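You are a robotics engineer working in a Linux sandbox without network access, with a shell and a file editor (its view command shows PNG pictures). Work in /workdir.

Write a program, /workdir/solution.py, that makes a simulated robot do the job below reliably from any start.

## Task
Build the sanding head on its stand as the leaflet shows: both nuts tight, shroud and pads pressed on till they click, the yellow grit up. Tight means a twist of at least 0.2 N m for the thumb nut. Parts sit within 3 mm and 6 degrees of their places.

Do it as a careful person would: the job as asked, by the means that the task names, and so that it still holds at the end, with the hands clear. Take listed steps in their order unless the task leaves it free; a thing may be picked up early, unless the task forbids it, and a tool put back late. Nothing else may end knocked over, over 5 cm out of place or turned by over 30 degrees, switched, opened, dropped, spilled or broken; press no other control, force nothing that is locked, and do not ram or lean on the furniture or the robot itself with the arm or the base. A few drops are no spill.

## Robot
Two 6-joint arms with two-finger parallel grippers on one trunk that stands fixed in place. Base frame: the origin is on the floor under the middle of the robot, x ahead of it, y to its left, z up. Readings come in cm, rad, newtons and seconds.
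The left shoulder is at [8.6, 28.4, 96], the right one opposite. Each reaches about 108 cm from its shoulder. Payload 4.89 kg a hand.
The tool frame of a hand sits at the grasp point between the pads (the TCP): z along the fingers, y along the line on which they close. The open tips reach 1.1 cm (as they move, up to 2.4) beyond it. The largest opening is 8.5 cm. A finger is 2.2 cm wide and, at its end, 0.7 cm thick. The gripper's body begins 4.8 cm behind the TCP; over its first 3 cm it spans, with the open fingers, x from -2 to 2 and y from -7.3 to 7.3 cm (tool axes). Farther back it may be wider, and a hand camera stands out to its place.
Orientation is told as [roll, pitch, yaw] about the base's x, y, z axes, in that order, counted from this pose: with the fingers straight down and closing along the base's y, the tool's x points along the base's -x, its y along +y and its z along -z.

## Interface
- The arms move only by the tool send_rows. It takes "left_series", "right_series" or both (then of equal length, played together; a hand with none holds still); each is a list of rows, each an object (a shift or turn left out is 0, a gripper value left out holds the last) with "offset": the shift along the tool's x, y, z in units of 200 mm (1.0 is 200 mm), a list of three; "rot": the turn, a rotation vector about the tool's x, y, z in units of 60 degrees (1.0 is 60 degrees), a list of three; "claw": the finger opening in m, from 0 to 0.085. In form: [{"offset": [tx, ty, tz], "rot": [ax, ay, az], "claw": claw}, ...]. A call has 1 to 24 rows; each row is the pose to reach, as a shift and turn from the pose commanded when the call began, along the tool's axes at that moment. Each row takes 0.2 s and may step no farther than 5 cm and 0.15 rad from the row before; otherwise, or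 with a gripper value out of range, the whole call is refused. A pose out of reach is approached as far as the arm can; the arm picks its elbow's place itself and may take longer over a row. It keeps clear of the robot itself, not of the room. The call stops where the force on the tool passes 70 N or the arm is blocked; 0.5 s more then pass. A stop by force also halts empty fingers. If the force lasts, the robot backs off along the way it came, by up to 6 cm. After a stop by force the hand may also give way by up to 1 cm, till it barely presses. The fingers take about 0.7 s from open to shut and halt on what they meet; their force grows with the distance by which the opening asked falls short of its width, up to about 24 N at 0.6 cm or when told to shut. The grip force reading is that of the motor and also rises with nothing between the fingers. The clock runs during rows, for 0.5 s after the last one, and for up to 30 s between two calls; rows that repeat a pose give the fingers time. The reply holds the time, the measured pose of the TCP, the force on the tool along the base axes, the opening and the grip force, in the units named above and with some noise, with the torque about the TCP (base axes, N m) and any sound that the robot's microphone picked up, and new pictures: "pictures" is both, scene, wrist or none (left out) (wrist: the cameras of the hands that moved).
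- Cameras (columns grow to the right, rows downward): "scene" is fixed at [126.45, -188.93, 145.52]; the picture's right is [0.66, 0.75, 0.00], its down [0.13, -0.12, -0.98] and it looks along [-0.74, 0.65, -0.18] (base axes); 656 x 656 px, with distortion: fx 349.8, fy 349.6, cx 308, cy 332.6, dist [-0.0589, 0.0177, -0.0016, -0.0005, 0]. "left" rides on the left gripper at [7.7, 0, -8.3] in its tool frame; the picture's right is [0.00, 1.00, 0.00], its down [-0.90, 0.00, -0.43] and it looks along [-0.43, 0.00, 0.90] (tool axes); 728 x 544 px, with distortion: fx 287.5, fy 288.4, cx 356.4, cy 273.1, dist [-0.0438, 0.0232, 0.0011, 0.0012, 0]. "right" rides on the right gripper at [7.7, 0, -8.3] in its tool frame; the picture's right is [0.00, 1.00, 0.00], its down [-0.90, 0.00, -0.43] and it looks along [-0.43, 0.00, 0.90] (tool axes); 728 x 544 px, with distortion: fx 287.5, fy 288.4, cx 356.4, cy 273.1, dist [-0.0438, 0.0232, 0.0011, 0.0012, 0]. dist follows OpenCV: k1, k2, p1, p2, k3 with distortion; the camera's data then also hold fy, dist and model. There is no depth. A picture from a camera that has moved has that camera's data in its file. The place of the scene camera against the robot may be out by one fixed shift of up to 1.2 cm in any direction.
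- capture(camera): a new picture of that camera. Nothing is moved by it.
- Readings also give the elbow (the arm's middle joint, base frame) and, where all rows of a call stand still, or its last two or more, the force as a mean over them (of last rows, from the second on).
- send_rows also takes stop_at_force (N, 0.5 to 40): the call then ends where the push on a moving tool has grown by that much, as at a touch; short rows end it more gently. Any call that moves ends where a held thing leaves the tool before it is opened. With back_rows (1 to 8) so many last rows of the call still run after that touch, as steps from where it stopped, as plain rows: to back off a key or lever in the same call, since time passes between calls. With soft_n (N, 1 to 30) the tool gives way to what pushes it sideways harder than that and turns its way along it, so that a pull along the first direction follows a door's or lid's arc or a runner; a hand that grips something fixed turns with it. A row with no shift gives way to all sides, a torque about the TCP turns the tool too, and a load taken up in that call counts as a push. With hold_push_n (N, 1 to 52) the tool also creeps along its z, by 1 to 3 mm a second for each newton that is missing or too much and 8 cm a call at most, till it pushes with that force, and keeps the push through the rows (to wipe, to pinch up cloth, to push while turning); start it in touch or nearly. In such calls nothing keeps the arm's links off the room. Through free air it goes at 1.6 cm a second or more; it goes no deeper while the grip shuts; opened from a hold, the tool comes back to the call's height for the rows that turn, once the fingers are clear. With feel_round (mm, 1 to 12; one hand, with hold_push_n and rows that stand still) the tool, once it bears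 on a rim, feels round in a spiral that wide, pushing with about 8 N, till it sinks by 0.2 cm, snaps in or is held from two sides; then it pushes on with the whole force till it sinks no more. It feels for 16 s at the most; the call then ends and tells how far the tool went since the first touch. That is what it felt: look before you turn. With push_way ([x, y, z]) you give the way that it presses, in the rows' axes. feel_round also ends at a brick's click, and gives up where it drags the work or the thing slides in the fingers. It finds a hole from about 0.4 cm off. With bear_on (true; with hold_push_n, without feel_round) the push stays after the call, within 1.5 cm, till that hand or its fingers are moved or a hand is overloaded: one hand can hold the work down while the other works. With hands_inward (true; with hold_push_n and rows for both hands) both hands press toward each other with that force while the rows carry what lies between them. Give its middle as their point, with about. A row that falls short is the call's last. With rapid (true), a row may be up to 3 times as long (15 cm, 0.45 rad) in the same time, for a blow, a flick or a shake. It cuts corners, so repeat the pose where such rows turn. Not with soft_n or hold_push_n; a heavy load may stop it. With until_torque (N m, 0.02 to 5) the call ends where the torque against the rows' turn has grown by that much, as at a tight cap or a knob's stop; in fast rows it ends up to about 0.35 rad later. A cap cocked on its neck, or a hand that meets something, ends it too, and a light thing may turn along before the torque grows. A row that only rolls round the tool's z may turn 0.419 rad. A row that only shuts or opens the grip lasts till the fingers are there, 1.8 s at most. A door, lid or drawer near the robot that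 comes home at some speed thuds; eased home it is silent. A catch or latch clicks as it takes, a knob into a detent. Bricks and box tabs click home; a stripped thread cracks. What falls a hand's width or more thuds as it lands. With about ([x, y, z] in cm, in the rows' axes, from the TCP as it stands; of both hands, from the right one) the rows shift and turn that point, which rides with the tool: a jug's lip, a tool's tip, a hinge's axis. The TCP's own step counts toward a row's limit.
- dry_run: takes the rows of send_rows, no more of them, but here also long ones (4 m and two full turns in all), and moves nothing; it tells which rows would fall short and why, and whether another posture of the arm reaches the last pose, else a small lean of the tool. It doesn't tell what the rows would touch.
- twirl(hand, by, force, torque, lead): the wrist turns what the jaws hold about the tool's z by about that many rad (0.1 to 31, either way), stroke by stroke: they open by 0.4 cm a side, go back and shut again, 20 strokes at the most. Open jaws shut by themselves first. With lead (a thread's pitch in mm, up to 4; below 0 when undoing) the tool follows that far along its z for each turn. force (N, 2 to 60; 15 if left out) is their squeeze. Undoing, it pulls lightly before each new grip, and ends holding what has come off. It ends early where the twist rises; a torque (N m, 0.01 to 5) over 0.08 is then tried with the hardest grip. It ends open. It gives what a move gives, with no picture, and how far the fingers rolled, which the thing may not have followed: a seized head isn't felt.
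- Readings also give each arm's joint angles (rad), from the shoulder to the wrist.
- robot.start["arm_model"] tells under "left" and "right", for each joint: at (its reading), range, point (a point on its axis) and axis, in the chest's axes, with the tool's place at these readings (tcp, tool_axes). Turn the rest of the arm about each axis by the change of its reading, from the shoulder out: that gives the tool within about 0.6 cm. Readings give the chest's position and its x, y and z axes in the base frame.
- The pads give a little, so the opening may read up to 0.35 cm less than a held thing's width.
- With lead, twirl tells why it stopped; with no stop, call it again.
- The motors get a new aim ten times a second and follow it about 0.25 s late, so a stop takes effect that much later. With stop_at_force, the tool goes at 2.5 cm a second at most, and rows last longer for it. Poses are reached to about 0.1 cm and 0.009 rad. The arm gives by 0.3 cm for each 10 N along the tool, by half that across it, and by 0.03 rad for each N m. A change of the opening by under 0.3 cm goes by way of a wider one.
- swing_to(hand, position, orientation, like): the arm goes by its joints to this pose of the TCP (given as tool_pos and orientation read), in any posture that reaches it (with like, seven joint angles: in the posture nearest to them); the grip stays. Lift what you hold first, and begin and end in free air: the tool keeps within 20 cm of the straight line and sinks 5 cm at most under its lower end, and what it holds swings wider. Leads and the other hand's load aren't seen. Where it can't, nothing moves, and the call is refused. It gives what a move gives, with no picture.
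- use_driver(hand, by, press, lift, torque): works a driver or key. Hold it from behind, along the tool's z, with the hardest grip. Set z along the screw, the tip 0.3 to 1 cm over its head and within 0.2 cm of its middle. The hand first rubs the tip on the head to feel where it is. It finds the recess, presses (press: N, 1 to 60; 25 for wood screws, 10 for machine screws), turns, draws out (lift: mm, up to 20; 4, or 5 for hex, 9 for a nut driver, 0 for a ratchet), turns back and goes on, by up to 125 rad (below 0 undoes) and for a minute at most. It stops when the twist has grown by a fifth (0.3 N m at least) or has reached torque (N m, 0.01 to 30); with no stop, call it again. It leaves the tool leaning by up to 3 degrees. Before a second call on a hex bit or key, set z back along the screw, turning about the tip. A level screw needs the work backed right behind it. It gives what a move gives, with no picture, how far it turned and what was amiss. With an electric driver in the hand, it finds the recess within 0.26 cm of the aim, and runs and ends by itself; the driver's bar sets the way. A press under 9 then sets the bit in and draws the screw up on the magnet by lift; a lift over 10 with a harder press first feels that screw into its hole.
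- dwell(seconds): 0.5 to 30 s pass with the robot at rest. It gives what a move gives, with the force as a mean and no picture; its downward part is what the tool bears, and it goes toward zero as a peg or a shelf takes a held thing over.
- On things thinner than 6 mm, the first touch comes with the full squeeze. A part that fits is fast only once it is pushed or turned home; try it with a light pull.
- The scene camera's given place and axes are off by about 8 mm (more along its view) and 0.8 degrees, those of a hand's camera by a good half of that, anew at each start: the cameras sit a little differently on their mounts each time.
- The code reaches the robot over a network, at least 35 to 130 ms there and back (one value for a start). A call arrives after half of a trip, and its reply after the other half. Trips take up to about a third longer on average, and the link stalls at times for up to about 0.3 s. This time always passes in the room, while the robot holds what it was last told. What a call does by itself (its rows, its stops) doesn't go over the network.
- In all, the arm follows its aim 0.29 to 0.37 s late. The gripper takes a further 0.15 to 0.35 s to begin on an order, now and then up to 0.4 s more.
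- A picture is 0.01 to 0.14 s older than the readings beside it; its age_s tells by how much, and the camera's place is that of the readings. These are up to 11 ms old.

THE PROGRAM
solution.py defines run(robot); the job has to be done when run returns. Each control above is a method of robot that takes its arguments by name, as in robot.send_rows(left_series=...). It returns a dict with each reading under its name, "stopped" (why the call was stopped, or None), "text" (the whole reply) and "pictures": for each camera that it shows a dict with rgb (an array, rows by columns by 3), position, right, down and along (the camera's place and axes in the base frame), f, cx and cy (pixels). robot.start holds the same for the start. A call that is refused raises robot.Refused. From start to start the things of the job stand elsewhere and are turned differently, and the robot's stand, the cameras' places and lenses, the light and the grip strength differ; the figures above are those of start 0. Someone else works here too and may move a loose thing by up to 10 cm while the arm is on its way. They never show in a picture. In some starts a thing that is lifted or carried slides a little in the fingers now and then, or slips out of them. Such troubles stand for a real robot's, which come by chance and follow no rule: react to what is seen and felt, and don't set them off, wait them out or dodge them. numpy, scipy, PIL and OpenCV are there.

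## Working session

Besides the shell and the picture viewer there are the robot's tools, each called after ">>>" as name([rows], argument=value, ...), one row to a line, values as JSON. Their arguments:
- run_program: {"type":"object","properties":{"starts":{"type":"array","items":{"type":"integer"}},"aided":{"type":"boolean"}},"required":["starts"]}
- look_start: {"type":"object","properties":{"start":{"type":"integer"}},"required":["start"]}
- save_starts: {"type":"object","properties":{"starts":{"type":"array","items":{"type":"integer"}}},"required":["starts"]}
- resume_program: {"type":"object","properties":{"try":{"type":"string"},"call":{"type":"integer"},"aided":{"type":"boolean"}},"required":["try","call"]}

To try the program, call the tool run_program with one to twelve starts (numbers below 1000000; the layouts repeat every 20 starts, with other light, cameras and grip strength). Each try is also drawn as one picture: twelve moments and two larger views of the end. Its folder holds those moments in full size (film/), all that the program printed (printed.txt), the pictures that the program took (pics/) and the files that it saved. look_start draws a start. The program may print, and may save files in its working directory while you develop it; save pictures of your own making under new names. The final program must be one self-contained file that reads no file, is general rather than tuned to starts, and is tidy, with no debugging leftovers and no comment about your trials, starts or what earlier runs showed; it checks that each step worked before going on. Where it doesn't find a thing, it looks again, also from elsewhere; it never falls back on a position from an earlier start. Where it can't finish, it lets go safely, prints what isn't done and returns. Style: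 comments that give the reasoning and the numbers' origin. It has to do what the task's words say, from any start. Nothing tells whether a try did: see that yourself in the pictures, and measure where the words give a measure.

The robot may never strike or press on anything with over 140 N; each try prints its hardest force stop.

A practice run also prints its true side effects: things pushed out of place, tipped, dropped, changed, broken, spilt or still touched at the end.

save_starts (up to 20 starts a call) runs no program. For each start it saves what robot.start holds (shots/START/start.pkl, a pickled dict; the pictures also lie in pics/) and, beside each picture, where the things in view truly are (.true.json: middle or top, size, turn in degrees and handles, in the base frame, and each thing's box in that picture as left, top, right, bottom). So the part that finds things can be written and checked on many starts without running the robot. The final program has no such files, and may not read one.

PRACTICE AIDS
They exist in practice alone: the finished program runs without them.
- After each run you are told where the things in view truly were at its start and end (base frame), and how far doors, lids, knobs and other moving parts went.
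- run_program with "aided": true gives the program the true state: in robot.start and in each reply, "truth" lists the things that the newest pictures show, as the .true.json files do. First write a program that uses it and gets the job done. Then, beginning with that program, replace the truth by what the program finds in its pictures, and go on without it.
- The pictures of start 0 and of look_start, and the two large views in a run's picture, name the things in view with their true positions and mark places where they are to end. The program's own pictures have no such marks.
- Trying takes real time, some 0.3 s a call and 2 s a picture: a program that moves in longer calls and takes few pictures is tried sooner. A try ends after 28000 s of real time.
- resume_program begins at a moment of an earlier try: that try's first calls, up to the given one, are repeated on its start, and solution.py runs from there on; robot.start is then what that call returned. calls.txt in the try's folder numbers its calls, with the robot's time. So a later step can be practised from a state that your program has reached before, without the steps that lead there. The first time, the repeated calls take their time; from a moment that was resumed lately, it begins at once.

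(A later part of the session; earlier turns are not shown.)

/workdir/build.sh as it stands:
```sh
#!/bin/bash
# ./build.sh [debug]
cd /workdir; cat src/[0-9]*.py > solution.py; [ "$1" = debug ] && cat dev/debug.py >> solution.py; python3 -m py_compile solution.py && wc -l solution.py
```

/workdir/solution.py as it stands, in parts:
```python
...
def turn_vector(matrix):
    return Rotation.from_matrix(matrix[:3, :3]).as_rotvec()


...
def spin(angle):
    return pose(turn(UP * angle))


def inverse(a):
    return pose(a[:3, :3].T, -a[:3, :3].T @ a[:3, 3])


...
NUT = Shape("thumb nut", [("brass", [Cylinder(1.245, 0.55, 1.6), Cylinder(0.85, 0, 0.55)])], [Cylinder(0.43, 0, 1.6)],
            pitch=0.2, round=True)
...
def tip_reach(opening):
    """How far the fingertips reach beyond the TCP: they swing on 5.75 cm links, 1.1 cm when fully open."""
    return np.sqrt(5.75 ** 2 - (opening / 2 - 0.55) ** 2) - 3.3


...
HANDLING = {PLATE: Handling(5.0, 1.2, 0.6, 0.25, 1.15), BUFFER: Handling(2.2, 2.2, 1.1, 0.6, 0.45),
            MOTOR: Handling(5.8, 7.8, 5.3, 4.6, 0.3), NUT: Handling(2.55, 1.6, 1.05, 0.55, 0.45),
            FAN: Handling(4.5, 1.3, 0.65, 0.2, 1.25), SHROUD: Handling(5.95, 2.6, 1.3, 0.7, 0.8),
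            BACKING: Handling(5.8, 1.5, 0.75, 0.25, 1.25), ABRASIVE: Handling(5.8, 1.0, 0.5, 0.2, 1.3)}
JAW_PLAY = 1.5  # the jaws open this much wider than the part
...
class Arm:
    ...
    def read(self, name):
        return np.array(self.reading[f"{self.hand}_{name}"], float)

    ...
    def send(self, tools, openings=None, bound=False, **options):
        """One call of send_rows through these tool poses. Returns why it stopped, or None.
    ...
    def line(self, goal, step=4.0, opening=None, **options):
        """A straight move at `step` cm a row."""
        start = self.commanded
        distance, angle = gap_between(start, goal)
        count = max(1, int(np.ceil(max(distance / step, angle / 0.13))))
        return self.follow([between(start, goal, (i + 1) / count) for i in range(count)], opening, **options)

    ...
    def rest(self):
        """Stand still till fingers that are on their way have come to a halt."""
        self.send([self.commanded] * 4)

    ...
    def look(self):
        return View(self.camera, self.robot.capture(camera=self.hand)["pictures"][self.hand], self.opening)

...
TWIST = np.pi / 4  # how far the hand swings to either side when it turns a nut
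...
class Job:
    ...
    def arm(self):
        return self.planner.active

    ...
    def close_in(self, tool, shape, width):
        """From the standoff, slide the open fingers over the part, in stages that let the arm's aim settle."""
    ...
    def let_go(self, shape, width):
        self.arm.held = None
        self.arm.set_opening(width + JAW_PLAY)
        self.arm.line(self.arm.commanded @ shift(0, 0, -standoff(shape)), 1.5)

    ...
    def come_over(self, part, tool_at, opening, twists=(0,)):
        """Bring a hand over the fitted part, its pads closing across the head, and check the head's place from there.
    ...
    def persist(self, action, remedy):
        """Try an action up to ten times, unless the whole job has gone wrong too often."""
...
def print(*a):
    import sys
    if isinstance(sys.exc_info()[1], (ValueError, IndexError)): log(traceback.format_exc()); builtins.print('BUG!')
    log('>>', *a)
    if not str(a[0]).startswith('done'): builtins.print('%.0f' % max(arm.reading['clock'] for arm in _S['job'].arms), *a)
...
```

>>> run_program(starts=[144,146,147,148,149,150,151], aided=true)

```text
start 144: the program ran to its end; ended at 972 s after 515 calls; force stops 0; side effects: none; picture: runs/023_start144/film.png
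truly, at the start (base frame, cm): adapter plate middle [50.2, -1.7, 78.0], turned -63.0 degrees; air motor middle [49.3, 18.6, 80.6], turned 45.0 degrees; rubber buffer middle [68.1, 10.3, 76.3], turned -47.0 degrees; rubber buffer middle [66.5, 19.3, 76.3], turned 75.0 degrees; dust fan middle [75.3, 8.8, 75.8], turned 73.0 degrees; thumb nut middle [43.5, 22.3, 74.8], turned -156.0 degrees; thumb nut middle [60.0, -14.1, 74.8], turned -77.0 degrees; dust shroud middle [94.6, -8.7, 76.1], turned 157.0 degrees; backing pad middle [90.0, -18.6, 75.6], turned -65.0 degrees; abrasive pad middle [74.6, -18.7, 76.5], turned -45.0 degrees; wrist stand middle [66.1, 1.8, 77.7], turned -45.0 degrees; sanding head kit board middle [66.1, 1.8, 75.0], turned -45.0 degrees; leaflet middle [86.9, 24.6, 87.3], turned -44.0 degrees
truly, at the end (base frame, cm): adapter plate middle [66.0, 1.8, 82.1], turned -46.0 degrees; air motor middle [66.0, 1.8, 86.2], turned -47.0 degrees; rubber buffer middle [61.5, 6.5, 81.5], turned -42.0 degrees; rubber buffer middle [70.5, -2.9, 81.5], turned 58.0 degrees; dust fan middle [66.0, 1.8, 89.2], turned 74.0 degrees; thumb nut middle [70.5, -2.9, 84.2], turned 153.0 degrees; thumb nut middle [61.5, 6.5, 84.2], turned 179.0 degrees; dust shroud middle [66.0, 1.8, 89.1], turned 167.0 degrees; backing pad middle [66.0, 1.8, 91.3], turned -46.0 degrees; abrasive pad middle [66.0, 1.8, 92.6], turned -47.0 degrees
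truly, parts that move: sander head turns from 0 (shut) to 70 (open) degrees: -0 at the start, -0 to -0 on the way, -0 at the end; forearm link turns from 0 (shut) to 90 (open) degrees: -0 at the start, -0 to -0 on the way, -0 at the end
251 trouble: the right hand didn't arrive: stopped in row 3 (right hand): the held thing left the tool; the commanded pose is now the measured one
336 trouble: the thumb nut has slipped
565 nut twisted to 0.31 N m
775 nut twisted to 0.28 N m
877 trouble: the right hand didn't arrive: stopped in row 7 (right hand): the held thing left the tool; the commanded pose is now the measured one
END undone 0 clock 972 cpu 120 calls 407 pics 108

start 146: the program ran to its end; ended at 904 s after 487 calls; force stops 0; side effects: none; picture: runs/023_start146/film.png
truly, at the start (base frame, cm): adapter plate middle [48.4, 19.4, 78.1], turned 45.0 degrees; air motor middle [40.8, 28.6, 80.6], turned 51.0 degrees; rubber buffer middle [42.1, -0.8, 75.1], turned 28.0 degrees; rubber buffer middle [64.8, -17.5, 75.1], turned 62.0 degrees; dust fan middle [76.8, 4.2, 75.8], turned -11.0 degrees; thumb nut middle [66.5, 17.2, 76.0], turned -144.0 degrees; thumb nut middle [62.0, 23.3, 76.0], turned -166.0 degrees; dust shroud middle [85.1, -1.3, 76.5], turned 9.0 degrees; backing pad middle [73.5, -5.7, 75.9], turned -45.0 degrees; abrasive pad middle [67.5, -11.7, 76.5], turned -45.0 degrees; leaflet middle [71.6, 37.1, 87.3], turned -53.0 degrees; wrist stand middle [59.0, 8.8, 77.7], turned -45.0 degrees; sanding head kit board middle [59.0, 8.8, 75.0], turned -45.0 degrees
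truly, at the end (base frame, cm): adapter plate middle [59.1, 8.8, 82.1], turned -46.0 degrees; air motor middle [59.1, 8.9, 86.2], turned -46.0 degrees; rubber buffer middle [63.7, 4.1, 81.5], turned 56.0 degrees; thumb nut middle [63.6, 4.1, 84.2], turned -79.0 degrees; dust shroud middle [59.1, 8.9, 89.1], turned 14.0 degrees; backing pad middle [59.1, 8.9, 91.3], turned -45.0 degrees; abrasive pad middle [59.1, 8.9, 92.6], turned -46.0 degrees; leaflet middle [71.6, 37.1, 87.3], turned -53.0 degrees
truly, parts that move: sander head turns from 0 (shut) to 70 (open) degrees: -0 at the start, -0 to -0 on the way, -0 at the end; forearm link turns from 0 (shut) to 90 (open) degrees: -0 at the start, -0 to -0 on the way, -0 at the end
523 nut twisted to 0.32 N m
731 nut twisted to 0.35 N m
END undone 0 clock 904 cpu 107 calls 398 pics 89

start 147: the program ran to its end; ended at 979 s after 510 calls; force stops 0; side effects: none; picture: runs/023_start147/film.png
truly, at the start (base frame, cm): adapter plate middle [70.0, -0.6, 78.1], turned 128.0 degrees; air motor middle [41.0, 5.2, 80.6], turned 31.0 degrees; rubber buffer middle [54.2, -21.9, 75.1], turned -25.0 degrees; rubber buffer middle [40.4, -8.1, 75.1], turned -99.0 degrees; dust fan middle [78.8, -13.1, 75.8], turned -45.0 degrees; thumb nut middle [64.2, -31.4, 74.8], turned -24.0 degrees; thumb nut middle [80.5, -30.8, 76.0], turned -41.0 degrees; dust shroud middle [90.4, -21.4, 76.3], turned -53.0 degrees; backing pad middle [77.1, -23.3, 75.9], turned -45.0 degrees; abrasive pad middle [71.1, -29.3, 76.5], turned -45.0 degrees; leaflet middle [83.3, 13.5, 87.3], turned -38.0 degrees; wrist stand middle [62.6, -8.8, 77.7], turned -45.0 degrees; sanding head kit board middle [62.6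, -8.8, 75.0], turned -45.0 degrees
truly, at the end (base frame, cm): adapter plate middle [62.6, -8.8, 82.1], turned 134.0 degrees; air motor middle [62.6, -8.7, 86.2], turned -47.0 degrees; rubber buffer middle [67.0, -13.6, 81.5], turned -23.0 degrees; rubber buffer middle [58.2, -4.2, 81.5], turned -100.0 degrees; dust fan middle [62.6, -8.7, 89.2], turned -17.0 degrees; thumb nut middle [58.1, -4.1, 84.2], turned -112.0 degrees; thumb nut middle [67.1, -13.5, 84.2], turned 89.0 degrees; dust shroud middle [62.6, -8.7, 89.1], turned -49.0 degrees; backing pad middle [62.6, -8.7, 91.3], turned -46.0 degrees; abrasive pad middle [62.6, -8.7, 92.6], turned -47.0 degrees
truly, parts that move: sander head turns from 0 (shut) to 70 (open) degrees: -0 at the start, -0 to -0 on the way, -0 at the end; forearm link turns from 0 (shut) to 90 (open) degrees: -0 at the start, -0 to -0 on the way, -0 at the end
584 nut twisted to 0.40 N m
800 nut twisted to 0.31 N m
END undone 0 clock 979 cpu 105 calls 420 pics 90

start 148: the program ran to its end; ended at 927 s after 495 calls; force stops 0; side effects: none; picture: runs/023_start148/film.png
truly, at the start (base frame, cm): adapter plate middle [38.9, 24.1, 76.9], turned -109.0 degrees; air motor middle [45.8, 15.1, 80.6], turned 45.0 degrees; rubber buffer middle [40.0, -1.8, 75.1], turned -46.0 degrees; rubber buffer middle [67.8, -14.4, 76.3], turned 160.0 degrees; dust fan middle [89.4, -26.2, 74.6], turned -114.0 degrees; thumb nut middle [47.9, -8.3, 74.8], turned -129.0 degrees; thumb nut middle [79.7, -27.2, 75.1], turned 147.0 degrees; dust shroud middle [90.9, -9.1, 76.0], turned -109.0 degrees; backing pad middle [78.8, -6.6, 75.9], turned 32.0 degrees; abrasive pad middle [71.1, -22.3, 76.5], turned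 -45.0 degrees; wrist stand middle [62.6, -1.8, 77.7], turned -45.0 degrees; leaflet middle [77.0, 22.3, 87.3], turned -50.0 degrees; sanding head kit board middle [62.6, -1.8, 75.0], turned -45.0 degrees
truly, at the end (base frame, cm): adapter plate middle [62.5, -1.7, 82.1], turned 134.0 degrees; air motor middle [62.6, -1.7, 86.2], turned -47.0 degrees; rubber buffer middle [58.0, 3.0, 81.5], turned -52.0 degrees; rubber buffer middle [67.0, -6.4, 81.5], turned 164.0 degrees; thumb nut middle [67.0, -6.4, 84.2], turned -102.0 degrees; thumb nut middle [58.0, 3.0, 84.2], turned 154.0 degrees; dust shroud middle [62.6, -1.7, 89.1], turned -96.0 degrees; backing pad middle [62.6, -1.7, 91.3], turned -47.0 degrees; abrasive pad middle [62.6, -1.7, 92.6], turned -47.0 degrees
truly, parts that move: sander head turns from 0 (shut) to 70 (open) degrees: -0 at the start, -0 to -0 on the way, -0 at the end; forearm link turns from 0 (shut) to 90 (open) degrees: -0 at the start, -0 to -0 on the way, -0 at the end
90 trouble: the dust shroud isn't where it was
561 nut twisted to 0.34 N m
763 nut twisted to 0.37 N m
END undone 0 clock 927 cpu 109 calls 400 pics 95

start 149: the program ran to its end; ended at 963 s after 494 calls; force stops 0; side effects: none; picture: runs/023_start149/film.png
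truly, at the start (base frame, cm): adapter plate middle [65.7, 22.0, 78.1], turned 163.0 degrees; air motor middle [51.0, 19.7, 80.6], turned -58.0 degrees; rubber buffer middle [96.2, -0.8, 75.0], turned -45.0 degrees; rubber buffer middle [63.9, -6.5, 76.3], turned 82.0 degrees; dust fan middle [75.8, 13.9, 75.8], turned -17.0 degrees; thumb nut middle [55.8, -3.7, 74.8], turned -99.0 degrees; thumb nut middle [77.6, -27.0, 74.8], turned 174.0 degrees; dust shroud middle [94.7, -21.1, 76.0], turned 135.0 degrees; backing pad middle [85.6, -8.5, 75.9], turned -132.0 degrees; abrasive pad middle [81.7, -18.7, 76.5], turned -45.0 degrees; wrist stand middle [73.2, 1.8, 77.7], turned -45.0 degrees; sanding head kit board middle [73.2, 1.8, 75.0], turned -45.0 degrees
truly, at the end (base frame, cm): adapter plate middle [73.2, 1.8, 82.1], turned 134.0 degrees; air motor middle [73.2, 1.7, 86.2], turned -47.0 degrees; rubber buffer middle [68.8, 6.5, 81.5], turned -153.0 degrees; rubber buffer middle [77.7, -2.9, 81.5], turned 89.0 degrees; dust fan middle [73.2, 1.8, 89.2], turned -32.0 degrees; thumb nut middle [77.7, -2.9, 84.2], turned -56.0 degrees; thumb nut middle [68.7, 6.5, 84.2], turned 179.0 degrees; dust shroud middle [73.2, 1.7, 89.1], turned 152.0 degrees; backing pad middle [73.2, 1.7, 91.3], turned 133.0 degrees; abrasive pad middle [73.2, 1.7, 92.6], turned -48.0 degrees
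truly, parts that move: sander head turns from 0 (shut) to 70 (open) degrees: -0 at the start, -0 to -0 on the way, -0 at the end; forearm link turns from 0 (shut) to 90 (open) degrees: -0 at the start, -0 to -0 on the way, -0 at the end
544 nut twisted to 0.29 N m
747 nut twisted to 0.31 N m
797 trouble: the dust shroud isn't where it was
END undone 0 clock 963 cpu 119 calls 392 pics 102

start 150: the program ran to its end; ended at 966 s after 494 calls; force stops 0; side effects: none; picture: runs/023_start150/film.png
truly, at the start (base frame, cm): adapter plate middle [45.0, 19.0, 78.1], turned -130.0 degrees; air motor middle [34.1, 35.9, 76.9], turned 32.0 degrees; rubber buffer middle [65.1, -15.2, 75.1], turned -127.0 degrees; rubber buffer middle [69.0, -17.1, 75.1], turned -23.0 degrees; dust fan middle [92.6, 13.2, 74.6], turned 64.0 degrees; thumb nut middle [61.7, 30.1, 76.0], turned 88.0 degrees; thumb nut middle [63.1, 24.9, 76.0], turned -70.0 degrees; dust shroud middle [80.0, 2.6, 76.5], turned 27.0 degrees; backing pad middle [73.3, 16.5, 75.9], turned 132.0 degrees; abrasive pad middle [71.1, -8.1, 76.5], turned -45.0 degrees; leaflet middle [79.4, 37.9, 87.3], turned -40.0 degrees; wrist stand middle [62.6, 12.4, 77.7], turned -45.0 degrees; sanding head kit board middle [62.6, 12.4, 75.0], turned -45.0 degrees
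truly, at the end (base frame, cm): adapter plate middle [62.6, 12.4, 82.1], turned 134.0 degrees; air motor middle [62.6, 12.4, 86.2], turned 134.0 degrees; rubber buffer middle [67.1, 7.7, 81.5], turned -105.0 degrees; thumb nut middle [58.1, 17.1, 84.2], turned 58.0 degrees; thumb nut middle [67.0, 7.7, 84.2], turned 33.0 degrees; dust shroud middle [62.6, 12.4, 89.1], turned 36.0 degrees; backing pad middle [62.6, 12.4, 91.3], turned 134.0 degrees; abrasive pad middle [62.6, 12.4, 92.6], turned -46.0 degrees
truly, parts that move: sander head turns from 0 (shut) to 70 (open) degrees: -0 at the start, -0 to -0 on the way, -0 at the end; forearm link turns from 0 (shut) to 90 (open) degrees: -0 at the start, -0 to -0 on the way, -0 at the end
539 nut twisted to 0.31 N m
744 nut twisted to 0.34 N m
753 trouble: the dust fan isn't where it was
END undone 0 clock 966 cpu 107 calls 395 pics 99

start 151: the program ran to its end; ended at 938 s after 509 calls; force stops 0; side effects: none; picture: runs/023_start151/film.png
truly, at the start (base frame, cm): adapter plate middle [59.0, 15.9, 78.1], turned 45.0 degrees; air motor middle [45.4, 27.4, 79.9], turned 178.0 degrees; rubber buffer middle [70.3, -17.5, 75.1], turned 34.0 degrees; rubber buffer middle [52.8, -0.8, 75.1], turned 85.0 degrees; dust fan middle [84.3, 6.6, 75.8], turned 127.0 degrees; thumb nut middle [64.9, -9.9, 75.1], turned 176.0 degrees; thumb nut middle [73.0, 13.4, 76.0], turned -117.0 degrees; dust shroud middle [92.1, -1.6, 76.5], turned -124.0 degrees; backing pad middle [84.1, -9.2, 75.9], turned -45.0 degrees; abrasive pad middle [78.1, -15.2, 76.5], turned -45.0 degrees; wrist stand middle [69.7, 5.3, 77.7], turned -45.0 degrees; sanding head kit board middle [69.7, 5.3, 75.0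], turned -45.0 degrees; leaflet middle [86.5, 25.9, 87.3], turned -46.0 degrees
truly, at the end (base frame, cm): adapter plate middle [69.6, 5.4, 82.1], turned -46.0 degrees; air motor middle [69.7, 5.4, 86.2], turned 134.0 degrees; rubber buffer middle [74.1, 0.7, 81.5], turned 41.0 degrees; rubber buffer middle [65.1, 10.1, 81.5], turned 104.0 degrees; dust fan middle [69.7, 5.4, 89.2], turned 119.0 degrees; thumb nut middle [65.1, 10.1, 84.2], turned 128.0 degrees; thumb nut middle [74.1, 0.7, 84.2], turned -67.0 degrees; dust shroud middle [69.7, 5.4, 89.1], turned -88.0 degrees; backing pad middle [69.7, 5.4, 91.3], turned -46.0 degrees; abrasive pad middle [69.7, 5.4, 92.6], turned -46.0 degrees
523 nut twisted to 0.34 N m
727 nut twisted to 0.33 N m
746 trouble: the fingers shut to 0.0 cm, not on the dust fan
751 trouble: the dust fan isn't where it was
END undone 0 clock 938 cpu 116 calls 412 pics 97
```

```bash
cd /workdir && ./build.sh debug && cat >> solution.py <<'E'

def _build(self):
    self.persist(self.survey, self.withdraw)
    self.persist(self.draw_near, self.recover)
    while self.done < 6:
        self.persist(self.next_step, self.recover)
    width, tips = HANDLING[NUT].width, HANDLING[NUT].tips
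    for nut in self.bench.fitted[-2:]:
        tool = self.come_over(nut, tips + tip_reach(width), width + JAW_PLAY, (0, -TWIST, TWIST))
        self.close_in(tool, NUT, width); arm = self.arm
        for way in (1, -1):
            arm.send([arm.commanded] * 3, 0, bound=True)
            zero = arm.measured; out = []
            for i in range(12):
                arm.send([arm.commanded @ spin(way * 0.012)] * 3, bound=True)
                out.append('%.1f:%.2f(%.2f)' % (np.degrees(turn_vector(inverse(zero) @ arm.measured)[2]), arm.read('wrist_torque')[2], arm.opening))
                if way > 0 and arm.read('wrist_torque')[2] > 0.24: break
            builtins.print('way', way, ' '.join(out))
            arm.send([arm.commanded] * 3, width + 0.8)
        self.let_go(NUT, width)
Job.build = _build
E
python3 -m py_compile solution.py
```

```text
2276 solution.py
```

>>> run_program(starts=[152,153], aided=true)

```text
start 152: the program ran to its end; ended at 899 s after 503 calls; force stops 0; side effects: none; picture: runs/024_start152/film.png
truly, at the start (base frame, cm): adapter plate middle [48.4, 19.4, 78.1], turned 45.0 degrees; air motor middle [33.9, 24.3, 80.6], turned 60.0 degrees; rubber buffer middle [75.1, 4.2, 76.3], turned -5.0 degrees; rubber buffer middle [63.6, -16.1, 75.1], turned 135.0 degrees; dust fan middle [68.9, 12.4, 75.8], turned 65.0 degrees; thumb nut middle [47.4, 2.9, 76.0], turned 51.0 degrees; thumb nut middle [63.9, 18.8, 76.0], turned -151.0 degrees; dust shroud middle [86.0, -3.1, 76.5], turned -102.0 degrees; backing pad middle [54.5, -2.2, 75.9], turned 137.0 degrees; abrasive pad middle [67.5, -11.7, 76.5], turned -45.0 degrees; wrist stand middle [59.0, 8.8, 77.7], turned -45.0 degrees; sanding head kit board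 middle [59.0, 8.8, 75.0], turned -45.0 degrees; leaflet middle [85.1, 24.9, 87.3], turned -49.0 degrees
truly, at the end (base frame, cm): adapter plate middle [58.9, 8.8, 82.1], turned -44.0 degrees; air motor middle [58.9, 8.9, 86.2], turned -44.0 degrees; rubber buffer middle [63.5, 4.3, 81.5], turned 2.0 degrees; rubber buffer middle [54.3, 13.3, 81.5], turned 155.0 degrees; dust fan middle [68.9, 12.4, 75.8], turned 65.0 degrees; thumb nut middle [54.2, 13.4, 84.2], turned 47.0 degrees; thumb nut middle [63.6, 4.3, 84.2], turned -83.0 degrees; dust shroud middle [85.9, -3.1, 76.5], turned -102.0 degrees; backing pad middle [54.5, -2.2, 75.9], turned 137.0 degrees; abrasive pad middle [67.5, -11.7, 76.5], turned -45.0 degrees
truly, parts that move: sander head turns from 0 (shut) to 70 (open) degrees: -0 at the start, -0 to -0 on the way, -0 at the end; forearm link turns from 0 (shut) to 90 (open) degrees: -0 at the start, -0 to -0 on the way, -0 at the end
115 trouble: the rubber buffer isn't where it was
594 nut twisted to 0.30 N m
794 nut twisted to 0.28 N m
way 1 0.5:0.03(2.56) 1.5:-0.04(2.56) 1.9:0.01(2.56) 2.8:0.03(2.51) 3.3:0.02(2.51) 4.3:-0.06(2.51) 4.8:-0.05(2.51) 5.4:-0.01(2.51) 6.0:-0.02(2.51) 6.8:0.02(2.47) 7.5:0.11(2.47) 7.9:0.09(2.47)
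way -1 -0.6:-0.08(2.50) -1.3:-0.16(2.50) -2.0:-0.18(2.50) -2.4:-0.15(2.50) -3.2:-0.15(2.50) -3.9:-0.16(2.50) -4.6:-0.18(2.50) -5.4:-0.17(2.50) -6.1:-0.14(2.50) -6.8:-0.19(2.50) -7.2:-0.13(2.50) -7.9:-0.15(2.50)
way 1 0.2:0.18(2.59) 1.0:0.17(2.59) 1.8:0.17(2.59) 2.1:0.13(2.59) 3.0:0.11(2.59) 3.9:0.03(2.59) 4.4:0.14(2.59) 5.2:0.09(2.59) 5.8:0.12(2.59) 6.6:0.04(2.59) 7.0:0.07(2.59) 7.7:0.09(2.55)
way -1 -0.6:-0.08(2.57) -1.4:-0.16(2.57) -1.9:-0.09(2.57) -2.7:-0.15(2.57) -3.5:-0.13(2.61) -3.9:-0.16(2.61) -4.8:-0.13(2.61) -5.6:-0.10(2.61) -6.1:-0.13(2.61) -7.0:-0.07(2.61) -7.4:-0.10(2.61) -8.4:-0.02(2.61)
END undone 4 clock 899 cpu 71 calls 434 pics 69

start 153: the program ran to its end; ended at 974 s after 503 calls; force stops 0; side effects: none; picture: runs/024_start153/film.png
truly, at the start (base frame, cm): adapter plate middle [59.0, 15.9, 78.1], turned 45.0 degrees; air motor middle [50.7, 31.8, 79.9], turned 146.0 degrees; rubber buffer middle [86.9, 1.3, 76.3], turned -177.0 degrees; rubber buffer middle [91.9, -3.5, 76.3], turned -10.0 degrees; dust fan middle [72.5, -19.9, 74.6], turned -135.0 degrees; thumb nut middle [58.8, -9.3, 74.8], turned 96.0 degrees; thumb nut middle [89.4, -18.1, 74.8], turned 43.0 degrees; dust shroud middle [100.5, -1.5, 75.3], turned -179.0 degrees; backing pad middle [84.1, -9.2, 75.9], turned -45.0 degrees; abrasive pad middle [78.1, -15.2, 76.5], turned -45.0 degrees; wrist stand middle [69.7, 5.3, 77.7], turned -45.0 degrees; sanding head kit board middle [69.7, 5.3, 75.0], turned -45.0 degrees; leaflet middle [83.7, 33.4, 87.3], turned -45.0 degrees
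truly, at the end (base frame, cm): adapter plate middle [69.6, 5.3, 82.1], turned -45.0 degrees; air motor middle [69.7, 5.4, 86.2], turned 135.0 degrees; rubber buffer middle [74.3, 0.7, 81.5], turned -178.0 degrees; rubber buffer middle [65.1, 9.9, 81.5], turned -14.0 degrees; dust fan middle [72.5, -19.9, 74.6], turned -135.0 degrees; thumb nut middle [74.2, 0.7, 84.2], turned 93.0 degrees; thumb nut middle [65.0, 9.9, 84.2], turned 57.0 degrees; dust shroud middle [45.6, 16.8, 76.5], turned -150.0 degrees; backing pad middle [84.1, -9.2, 75.9], turned -45.0 degrees; abrasive pad middle [78.1, -15.2, 76.5], turned -45.0 degrees
269 trouble: the rubber buffer can't be made out in the fingers
618 nut twisted to 0.33 N m
863 nut twisted to 0.33 N m
way 1 0.2:0.12(2.59) 1.0:0.14(2.59) 1.8:0.13(2.59) 2.3:0.13(2.55) 3.0:0.11(2.55) 4.0:0.11(2.55) 4.2:0.13(2.55) 5.0:0.11(2.55) 6.0:0.10(2.55) 6.5:0.09(2.55) 7.3:0.07(2.55) 7.8:0.07(2.55)
way -1 -0.8:-0.17(2.51) -1.0:-0.18(2.51) -1.9:-0.20(2.51) -2.8:-0.18(2.51) -3.5:-0.16(2.51) -3.8:-0.15(2.51) -4.8:-0.15(2.51) -5.6:-0.15(2.51) -6.0:-0.17(2.51) -6.9:-0.14(2.51) -7.7:-0.09(2.51) -8.1:-0.11(2.51)
way 1 0.3:0.17(2.61) 1.1:0.14(2.52) 1.5:0.17(2.52) 2.4:0.13(2.52) 3.2:0.07(2.52) 3.7:0.15(2.52) 4.5:0.11(2.52) 5.3:0.09(2.52) 5.9:0.10(2.52) 6.6:0.07(2.52) 7.3:0.01(2.52) 7.8:0.02(2.51)
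way -1 -0.7:-0.08(2.52) -1.3:-0.11(2.52) -1.9:-0.20(2.52) -2.6:-0.19(2.52) -3.0:-0.17(2.52) -3.6:-0.20(2.52) -4.2:-0.18(2.52) -4.9:-0.14(2.52) -5.7:-0.16(2.52) -6.5:-0.16(2.52) -7.3:-0.14(2.52) -8.3:-0.07(2.52)
END undone 4 clock 974 cpu 74 calls 429 pics 74
```

```bash
cd /workdir && ./build.sh debug && cat >> solution.py <<'E'

def _yaws(self, nut):
    self.arm.look()
    ts = _S['truth']
    n = min([t for t in ts if t['name'] == 'thumb nut'], key=lambda t: np.linalg.norm(nut.middle - t['centre']))
    m = [t['yaw'] for t in ts if t['name'] == 'air motor']
    return n['yaw'], m
def _build(self):
    self.persist(self.survey, self.withdraw)
    self.persist(self.draw_near, self.recover)
    while self.done < 6:
        self.persist(self.next_step, self.recover)
    width, tips = HANDLING[NUT].width, HANDLING[NUT].tips
    for nut in self.bench.fitted[-2:]:
        tool = self.come_over(nut, tips + tip_reach(width), width + JAW_PLAY, (0, -TWIST, TWIST))
        self.close_in(tool, NUT, width); arm = self.arm
        arm.line(tool @ spin(-0.6)); arm.rest()
        builtins.print('before', _yaws(self, nut))
        arm.send([arm.commanded] * 3, 0, bound=True)
        zero = arm.measured; out = []
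        for i in range(60):
            arm.send([arm.commanded @ spin(0.018)] * 3, bound=True)
            T = arm.read('wrist_torque')[2]
            out.append('%.0f:%.2f(%.2f)' % (np.degrees(turn_vector(inverse(zero) @ arm.measured)[2]), T, arm.opening))
            if T > 0.15: out[-1] += str(_yaws(self, nut)[0])
            if T > 0.25: break
        builtins.print(' '.join(out))
        arm.send([arm.commanded] * 3, width + 0.8)
        builtins.print('after', _yaws(self, nut))
        self.let_go(NUT, width)
Job.build = _build
E
python3 -m py_compile solution.py; grep -n -B3 -A14 "torque" runs/024_start152/log.txt | cut -c1-150 | sed -n 1,45p
```

```text
2276 solution.py
246- 551.8   65      l 9 [True, 0.2] err [-0.   -0.05  0.01] z 86.40 F [-0.7 -0.4  0.6] T [-0.01 -0.01  0.03] gap 2.63  
247- 557.5   65      l 9 [True, 0.2] err [-0.06 -0.08  0.  ] z 86.35 F [ 0.5 -3.7  0. ] T [-0.04  0.01  0.  ] gap 2.48  
248- 563.1   65      l 9 [True, 0.2] err [ 0.07  0.01 -0.01] z 86.30 F [-0.1  1.2  1. ] T [0.07 0.04 0.09] gap 2.59  
249: 567.6   65      l 9 [True, 0.2] err [0.   0.05 0.03] z 86.38 F [2.3 3.  0.1] T [ 0.06 -0.02 -0.23] gap 2.49 STOP 4 (left hand): torque 
250- 568.7   65      l 2 [True] err [-0.02 -0.09  0.  ] z 86.38 F [-0.1  3.4  0.1] T [-0.01  0.   -0.05] gap 2.49  
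251- 569.8   65      l 2 [True] err [-0.03 -0.11  0.02] z 86.40 F [ 0.2 -1.6  0. ] T [-0.01  0.04  0.1 ] gap 2.49  
252- 570.9   65      l 2 [True] err [-0.05 -0.13  0.02] z 86.40 F [-0.9 -0.8  0.1] T [0.01 0.   0.12] gap 2.49  
253- 572.0   66      l 2 [True] err [-0.02 -0.13  0.02] z 86.40 F [-2.4 -1.7  0.7] T [ 0.02 -0.01  0.21] gap 2.49  
254- 573.1   66      l 2 [True] err [-0.04 -0.16  0.02] z 86.40 F [-0.7 -2.  -0.2] T [-0.01  0.    0.23] gap 2.49  
255- 574.2   66      l 2 [True] err [-0.02 -0.16  0.02] z 86.40 F [-2.3 -3.2  1. ] T [0.   0.02 0.24] gap 2.49  
256- 575.3   66      l 2 [True] err [ 0.   -0.16  0.02] z 86.40 F [-2.4 -2.1  0.2] T [-0.05  0.01  0.24] gap 2.51  
257- 576.4   66      l 2 [True] err [-0.02 -0.18  0.01] z 86.39 F [ 0.  -4.5  0.4] T [-0.09  0.02  0.26] gap 2.51  
258- 577.5   66      l 2 [True] err [ 0.   -0.18  0.01] z 86.39 F [-1.5 -2.8 -0.1] T [-0.03  0.    0.26] gap 2.51  
259- 578.5   66      l 2 [True] err [ 0.01 -0.19  0.01] z 86.39 F [-0.7  0.2 -0.2] T [-0.03 -0.01  0.26] gap 2.51  
260: 583.1   66      l 9 [True, 0.2] err [0.06 0.01 0.01] z 86.46 F [-1.2  0.3  0.7] T [0.02 0.02 0.05] gap 2.46 STOP 4 (left hand): torque 
261- 584.2   66      l 2 [True] err [ 0.01  0.01 -0.01] z 86.45 F [-1.9 -2.2  0.5] T [-0.01  0.02  0.3 ] gap 2.5  
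262- 585.3   66      l 2 [True] err [ 0.02  0.   -0.01] z 86.45 F [-0.6 -0.3  0.1] T [0.02 0.01 0.3 ] gap 2.5  
263- 586.4   66      l 2 [True] err [ 0.02 -0.01 -0.01] z 86.45 F [ 0.6 -1.  -0.2] T [ 0.01 -0.01  0.27] gap 2.5  
264- 587.5   66      l 2 [True] err [ 0.02 -0.01 -0.01] z 86.45 F [ 0.1 -0.6 -0.8] T [-0.02 -0.01  0.22] gap 2.5  
265- 588.5   66      l 2 [True] err [ 0.02 -0.01 -0.01] z 86.45 F [0.4 0.3 0.7] T [0.02 0.01 0.19] gap 2.5  
266- 589.6   66      l 2 [True] err [ 0.    0.   -0.01] z 86.45 F [ 0.5 -2.2 -0.1] T [-0.03 -0.05  0.2 ] gap 2.56  
267- 594.1   66   head True [57, 58] stand [-0.15 -0.05  0.03] | plate [-0.13 -0.05 -0.02] | motor [-0.14 -0.    0.03]
268- 594.1   66   inspected thumb nut [0.01 0.03 0.  ] ERR [-0.14  0.06  0.03] tilt 0.0/0 yaw -136.7/-90.0
269- 594.1   66 >> nut twisted to 0.30 N m
270- 594.1   66 >> done: fit and tighten the thumb nut
271- 594.1   66 take
272- 594.1   66   grip thumb nut straight ('left', 'w 2.5 lean 0 yaw 150')
273- 596.9   67   confirm thumb nut True 0.77 [59] ERR [-0.1  0.   0. ] tilt 0.5/0 yaw -55.8/51.0
274- 596.9   67   grip thumb nut straight ('left', 'w 2.5 lean 0 yaw 150')
--
314- 759.8   69      l 9 [True, 0.2] err [0.01 0.01 0.  ] z 86.33 F [-0.8 -1.4  0.3] T [-0.05  0.   -0.02] gap 2.47  
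315- 765.4   69      l 9 [True, 0.2] err [-0.08 -0.11  0.03] z 86.45 F [-0.8 -0.4  0.1] T [-0.1  -0.07  0.02] gap 2.59  
316- 771.0   69      l 9 [True, 0.2] err [ 0.04  0.04 -0.  ] z 86.32 F [1.  0.  0.1] T [0.04 0.02 0.11] gap 2.49  
317: 776.1   69      l 9 [True, 0.2] err [ 0.01 -0.01  0.04] z 86.40 F [-2.2 -2.7  0. ] T [ 0.03 -0.01 -0.15] gap 2.5 STOP 4 (left hand): torque 
318- 777.2   69      l 2 [True] err [0.03 0.04 0.01] z 86.41 F [-2.4 -0.8 -0.1] T [ 0.01 -0.02  0.  ] gap 2.5  
319- 778.2   69      l 2 [True] err [0.07 0.1  0.03] z 86.43 F [1.  1.2 0. ] T [-0.03 -0.01  0.12] gap 2.5  
320- 779.3   69      l 2 [True] err [0.08 0.1  0.02] z 86.42 F [-0.3  0.3  3.2] T [0.02 0.03 0.16] gap 2.5  
321- 780.4   69      l 2 [True] err [0.08 0.1  0.02] z 86.42 F [-0.1  0.8  2.5] T [-0.01  0.03  0.21] gap 2.5  
322- 781.5   69      l 2 [True] err [0.1  0.1  0.02] z 86.42 F [-2.   2.6  3.6] T [0.02 0.03 0.19] gap 2.5  
323- 782.6   69      l 2 [True] err [0.11 0.09 0.02] z 86.42 F [-1.4  3.   0.4] T [0.01 0.04 0.28] gap 2.55  
324- 783.7   69      l 2 [True] err [0.12 0.08 0.02] z 86.42 F [-2.5  3.3  0.6] T [0.03 0.02 0.25] gap 2.55  
325- 784.8   69      l 2 [True] err [0.12 0.09 0.02] z 86.42 F [0.2 0.6 0.2] T [0.   0.03 0.27] gap 2.55  
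326- 785.9   69      l 2 [True] err [0.1  0.1  0.01] z 86.41 F [ 1.7 -2.1  0. ] T [-0.02 -0.05  0.19] gap 2.55  
327- 787.0   69      l 2 [True] err [0.09 0.11 0.02] z 86.42 F [ 1.8 -2.5  1. ] T [-0.1  -0.09  0.21] gap 2.55  
328- 793.6   70   head True [66, 67] stand [-0.14 -0.02  0.03] | plate [-0.13 -0.02 -0.02] | motor [-0.12  0.01  0.03]
```

>>> run_program(starts=[154,155], aided=true)

```text
start 154: the program ran to its end; ended at 745 s after 377 calls; force stops 0; side effects: none; picture: runs/025_start154/film.png
truly, at the start (base frame, cm): adapter plate middle [52.0, 8.8, 78.1], turned 45.0 degrees; air motor middle [47.8, 18.2, 80.6], turned -148.0 degrees; rubber buffer middle [47.7, -3.0, 76.3], turned 142.0 degrees; rubber buffer middle [63.3, -17.3, 76.3], turned 150.0 degrees; dust fan middle [88.9, -21.7, 74.6], turned -34.0 degrees; thumb nut middle [42.9, 24.2, 74.8], turned 109.0 degrees; thumb nut middle [67.8, -28.8, 74.8], turned 32.0 degrees; dust shroud middle [78.6, -12.3, 76.5], turned -94.0 degrees; backing pad middle [80.5, -26.6, 75.6], turned 44.0 degrees; abrasive pad middle [71.1, -22.3, 76.5], turned -45.0 degrees; wrist stand middle [62.6, -1.8, 77.7], turned -45.0 degrees; sanding head kit board middle [62.6, -1.8, 75.0], turned -45.0 degrees; leaflet middle [82.6, 22.2, 87.3], turned -55.0 degrees
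truly, at the end (base frame, cm): adapter plate middle [62.6, -1.7, 82.1], turned -46.0 degrees; air motor middle [62.6, -1.7, 86.2], turned 133.0 degrees; rubber buffer middle [58.2, 3.0, 81.5], turned 142.0 degrees; rubber buffer middle [67.0, -6.4, 81.5], turned 160.0 degrees; dust fan middle [88.9, -21.7, 74.6], turned -34.0 degrees; thumb nut middle [67.1, -6.4, 84.2], turned 45.0 degrees; dust shroud middle [78.6, -12.3, 76.5], turned -94.0 degrees; backing pad middle [80.6, -26.7, 75.6], turned 45.0 degrees; abrasive pad middle [71.1, -22.3, 76.5], turned -45.0 degrees
truly, parts that move: sander head turns from 0 (shut) to 70 (open) degrees: -0 at the start, -0 to -0 on the way, -0 at the end
444 nut twisted to 0.31 N m
672 nut twisted to 0.31 N m
before (47.0, [133.0])
0:0.19(2.59)48.0 2:0.13(2.59) 3:0.12(2.56) 4:0.21(2.56)47.0 5:0.15(2.56) 6:0.12(2.56) 7:0.11(2.56) 8:0.07(2.56) 9:0.10(2.51) 10:0.00(2.51) 11:0.01(2.51) 12:0.07(2.48) 13:0.11(2.48) 14:0.19(2.48)46.0 15:0.15(2.48) 16:0.21(2.48)46.0 17:0.29(2.48)45.0
after (45.0, [133.0])
before (62.0, [133.0])
0:0.24(2.48)62.0 1:0.36(2.48)61.0
after (61.0, [133.0])
END undone 4 clock 745 cpu 58 calls 308 pics 69

start 155: the program ran to its end; ended at 798 s after 429 calls; force stops 0; side effects: none; picture: runs/025_start155/film.png
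truly, at the start (base frame, cm): adapter plate middle [52.0, 15.9, 78.1], turned 45.0 degrees; air motor middle [46.8, 28.7, 80.6], turned 175.0 degrees; rubber buffer middle [84.9, -0.7, 76.3], turned 72.0 degrees; rubber buffer middle [64.6, -10.7, 76.3], turned 19.0 degrees; dust fan middle [76.7, -22.6, 75.6], turned 140.0 degrees; thumb nut middle [77.9, 3.2, 76.0], turned -9.0 degrees; thumb nut middle [54.7, -11.6, 74.8], turned -112.0 degrees; dust shroud middle [92.5, -6.1, 76.0], turned -73.0 degrees; backing pad middle [70.6, 11.3, 75.9], turned 134.0 degrees; abrasive pad middle [71.1, -15.2, 76.5], turned -45.0 degrees; leaflet middle [82.3, 27.2, 87.3], turned -39.0 degrees; wrist stand middle [62.6, 5.3, 77.7], turned -45.0 degrees; sanding head kit board middle [62.6, 5.3, 75.0], turned -45.0 degrees
truly, at the end (base frame, cm): adapter plate middle [62.6, 5.4, 82.1], turned -47.0 degrees; air motor middle [62.6, 5.4, 86.2], turned 133.0 degrees; rubber buffer middle [58.2, 10.1, 81.5], turned 83.0 degrees; rubber buffer middle [67.0, 0.7, 81.5], turned 43.0 degrees; dust fan middle [76.8, -22.6, 75.6], turned 140.0 degrees; thumb nut middle [67.0, 0.7, 84.2], turned 44.0 degrees; thumb nut middle [58.1, 10.1, 84.2], turned 170.0 degrees; dust shroud middle [38.4, 16.5, 76.5], turned -8.0 degrees; backing pad middle [70.6, 11.3, 75.9], turned 134.0 degrees; abrasive pad middle [71.1, -15.2, 76.5], turned -45.0 degrees
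100 trouble: a finger met something by the dust shroud
485 nut twisted to 0.31 N m
500 trouble: the thumb nut has slipped
725 nut twisted to 0.39 N m
before (46.0, [133.0])
1:0.14(2.62) 1:0.12(2.62) 3:0.12(2.62) 4:0.13(2.54) 5:0.12(2.54) 6:0.11(2.54) 7:0.12(2.54) 8:0.11(2.54) 9:0.06(2.54) 10:0.09(2.48) 11:0.05(2.48) 12:0.05(2.48) 13:0.05(2.48) 14:0.09(2.48) 15:0.14(2.48) 16:0.21(2.48)45.0 17:0.18(2.48)44.0 18:0.24(2.48)44.0 19:0.26(2.48)44.0
after (44.0, [133.0])
before (171.0, [133.0])
1:0.25(2.48)171.0 2:0.35(2.54)170.0
after (170.0, [133.0])
END undone 4 clock 798 cpu 75 calls 349 pics 80
```

```bash
cd /workdir && ./build.sh debug && cat >> solution.py <<'E'

def _yaws(self, nut):
    self.arm.look()
    ts = _S['truth']
    n = min([t for t in ts if t['name'] == 'thumb nut'], key=lambda t: np.linalg.norm(nut.middle - t['centre']))
    m = [t['yaw'] for t in ts if t['name'] == 'air motor']
    return '%.0f/%s' % (n['yaw'], m and '%.0f' % m[0])
def _build(self):
    self.persist(self.survey, self.withdraw)
    self.persist(self.draw_near, self.recover)
    while self.done < 6:
        self.persist(self.next_step, self.recover)
    width, tips = HANDLING[NUT].width, HANDLING[NUT].tips
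    for nut in self.bench.fitted[-2:]:
        tool = self.come_over(nut, tips + tip_reach(width), width + JAW_PLAY, (0, -TWIST, TWIST))
        self.close_in(tool, NUT, width); arm = self.arm
        arm.line(tool @ spin(0.5)); arm.rest()
        builtins.print('left at', _yaws(self, nut))
        arm.send([arm.commanded] * 3, 0, bound=True)
        for way, n in ((-1, 14), (1, 22)):
            out = []
            for i in range(n):
                step = 0.09 if way < 0 else 0.07
                arm.send([arm.commanded @ spin(way * step * k) for k in (0.33, 0.66, 1, 1, 1, 1)], bound=True)
                out.append('%s:%.2f' % (_yaws(self, nut), arm.read('wrist_torque')[2]))
            builtins.print(way, ' '.join(out))
        arm.send([arm.commanded] * 3, width + 0.8)
        self.let_go(NUT, width)
Job.build = _build
E
python3 -m py_compile solution.py
```

```text
2276 solution.py
```

>>> run_program(starts=[156,158], aided=true)

```text
start 156: the program ran to its end; ended at 837 s after 498 calls; force stops 0; side effects: none; picture: runs/026_start156/film.png
truly, at the start (base frame, cm): adapter plate middle [59.0, 15.9, 78.1], turned 45.0 degrees; air motor middle [47.9, 29.6, 79.9], turned 78.0 degrees; rubber buffer middle [55.5, -6.7, 75.1], turned -31.0 degrees; rubber buffer middle [68.4, -6.0, 76.3], turned -96.0 degrees; dust fan middle [61.7, -10.6, 74.6], turned 12.0 degrees; thumb nut middle [57.1, -2.0, 75.2], turned -172.0 degrees; thumb nut middle [78.6, 10.7, 76.0], turned -109.0 degrees; dust shroud middle [94.9, -3.3, 76.5], turned -144.0 degrees; backing pad middle [86.8, -9.3, 75.9], turned 141.0 degrees; abrasive pad middle [78.1, -15.2, 76.5], turned -45.0 degrees; wrist stand middle [69.7, 5.3, 77.7], turned -45.0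 degrees; sanding head kit board middle [69.7, 5.3, 75.0], turned -45.0 degrees; leaflet middle [92.8, 24.7, 87.3], turned -40.0 degrees
truly, at the end (base frame, cm): adapter plate middle [69.7, 5.2, 82.1], turned -47.0 degrees; air motor middle [69.8, 5.2, 86.2], turned 133.0 degrees; rubber buffer middle [65.3, 10.0, 81.5], turned -10.0 degrees; rubber buffer middle [74.2, 0.4, 81.5], turned -90.0 degrees; dust fan middle [61.7, -10.6, 74.6], turned 12.0 degrees; thumb nut middle [65.3, 9.9, 84.2], turned -112.0 degrees; thumb nut middle [74.2, 0.5, 84.2], turned -35.0 degrees; dust shroud middle [58.4, 29.4, 76.5], turned -84.0 degrees; backing pad middle [86.8, -9.4, 75.9], turned 141.0 degrees; abrasive pad middle [78.1, -15.2, 76.5], turned -45.0 degrees
truly, parts that move: sander head turns from 0 (shut) to 70 (open) degrees: -0 at the start, -0 to -0 on the way, -0 at the end
450 nut twisted to 0.32 N m
650 nut twisted to 0.32 N m
left at -31/133
-1 -31/133:-0.05 -29/134:-0.15 -24/134:-0.19 -19/134:-0.11 -14/133:-0.05 -9/133:-0.04 -3/133:-0.06 2/133:-0.02 7/133:-0.04 12/133:0.00 17/133:-0.02 23/133:-0.06 28/133:-0.04 33/133:-0.07
1 29/133:0.01 25/133:0.04 21/133:0.04 17/133:0.04 13/133:-0.02 9/133:0.02 5/133:0.02 1/133:0.05 -3/133:0.02 -7/133:0.01 -11/133:0.08 -15/133:0.05 -18/133:0.06 -22/133:0.12 -25/133:0.14 -28/133:0.18 -31/133:0.26 -34/133:0.32 -34/133:0.28 -35/133:0.24 -35/133:0.24 -35/133:0.19
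left at -107/133
-1 -106/133:-0.14 -101/133:-0.12 -96/133:-0.05 -91/133:-0.04 -85/133:-0.07 -80/133:-0.06 -75/133:-0.03 -70/133:-0.01 -65/133:0.01 -59/133:-0.03 -54/133:-0.04 -49/133:0.02 -44/133:0.01 -39/133:-0.04
1 -43/133:0.01 -47/133:0.05 -51/133:0.04 -55/133:0.00 -59/133:0.06 -63/133:0.01 -67/133:0.04 -71/133:0.05 -75/133:0.04 -79/133:0.02 -83/133:0.01 -87/133:0.04 -91/133:0.05 -94/133:0.09 -98/133:0.14 -101/133:0.26 -104/133:0.23 -107/133:0.19 -110/133:0.25 -111/133:0.25 -112/133:0.24 -112/133:0.22
END undone 4 clock 837 cpu 71 calls 363 pics 135

start 158: the program ran to its end; ended at 1097 s after 602 calls; force stops 0; side effects: none; picture: runs/026_start158/film.png
truly, at the start (base frame, cm): adapter plate middle [55.5, 6.7, 78.1], turned 51.0 degrees; air motor middle [46.7, 28.9, 76.9], turned 47.0 degrees; rubber buffer middle [77.1, 13.7, 76.3], turned -133.0 degrees; rubber buffer middle [72.1, 19.9, 76.3], turned -75.0 degrees; dust fan middle [65.3, -4.6, 75.8], turned 31.0 degrees; thumb nut middle [80.7, -8.0, 76.0], turned -15.0 degrees; thumb nut middle [96.3, -17.7, 75.0], turned 43.0 degrees; dust shroud middle [93.8, -7.9, 76.5], turned 128.0 degrees; backing pad middle [87.7, -12.7, 75.9], turned -45.0 degrees; abrasive pad middle [81.7, -18.7, 76.5], turned -45.0 degrees; wrist stand middle [73.2, 1.8, 77.7], turned -45.0 degrees; sanding head kit board middle [73.2, 1.8, 75.0], turned -45.0 degrees; leaflet middle [95.4, 23.1, 87.3], turned -47.0 degrees
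truly, at the end (base frame, cm): adapter plate middle [73.3, 1.7, 82.1], turned 133.0 degrees; air motor middle [73.3, 1.7, 86.2], turned -47.0 degrees; rubber buffer middle [68.9, 6.5, 81.5], turned -142.0 degrees; rubber buffer middle [77.7, -3.0, 81.5], turned -89.0 degrees; dust fan middle [65.3, -4.6, 75.8], turned 31.0 degrees; thumb nut middle [68.9, 6.5, 84.2], turned -37.0 degrees; thumb nut middle [77.7, -3.0, 84.2], turned 132.0 degrees; dust shroud middle [62.0, 25.8, 76.5], turned 158.0 degrees; backing pad middle [87.7, -12.7, 75.9], turned -45.0 degrees; abrasive pad middle [81.7, -18.7, 76.5], turned -45.0 degrees
truly, parts that move: sander head turns from 0 (shut) to 70 (open) degrees: -0 at the start, -0 to -0 on the way, -0 at the end; forearm link turns from 0 (shut) to 90 (open) degrees: -0 at the start, -0 to -0 on the way, -0 at the end
656 nut twisted to 0.32 N m
888 nut twisted to 0.32 N m
left at -28/-47
-1 -27/-46:-0.06 -27/-46:-0.17 -23/-45:-0.15 -18/-45:-0.12 -13/-45:-0.02 -7/-45:-0.04 -2/-45:-0.02 3/-46:-0.04 8/-46:-0.01 13/-46:-0.03 18/-46:-0.01 24/-46:-0.04 29/-46:-0.01 34/-46:-0.04
1 30/-47:0.03 26/-47:0.02 22/-47:0.04 18/-47:0.01 14/-47:0.04 10/-47:0.02 6/-47:0.03 2/-47:0.02 -2/-47:0.02 -6/-47:0.05 -10/-47:0.04 -14/-47:0.06 -18/-47:0.15 -22/-47:0.15 -25/-47:0.22 -28/-47:0.28 -31/-47:0.30 -34/-47:0.35 -35/-47:0.36 -36/-47:0.33 -36/-47:0.26 -37/-47:0.23
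left at 139/-47
-1 145/-45:-0.12 150/-45:-0.14 155/-45:-0.06 160/-46:-0.03 165/-46:-0.02 171/-46:-0.02 176/-46:-0.04 -179/-46:-0.03 -174/-46:-0.03 -169/-46:-0.06 -163/-46:-0.03 -158/-46:-0.03 -153/-46:-0.04 -148/-46:-0.02
1 -152/-47:0.03 -156/-47:0.02 -160/-47:0.01 -164/-46:0.02 -168/-46:0.01 -172/-46:0.01 -176/-46:0.02 -180/-46:0.02 176/-46:0.01 172/-46:0.01 168/-46:0.03 164/-46:0.03 160/-46:0.05 156/-46:0.03 152/-47:0.08 149/-47:0.13 146/-47:0.15 143/-47:0.21 140/-47:0.30 137/-47:0.29 134/-47:0.40 132/-47:0.36
END undone 4 clock 1097 cpu 90 calls 457 pics 145
```

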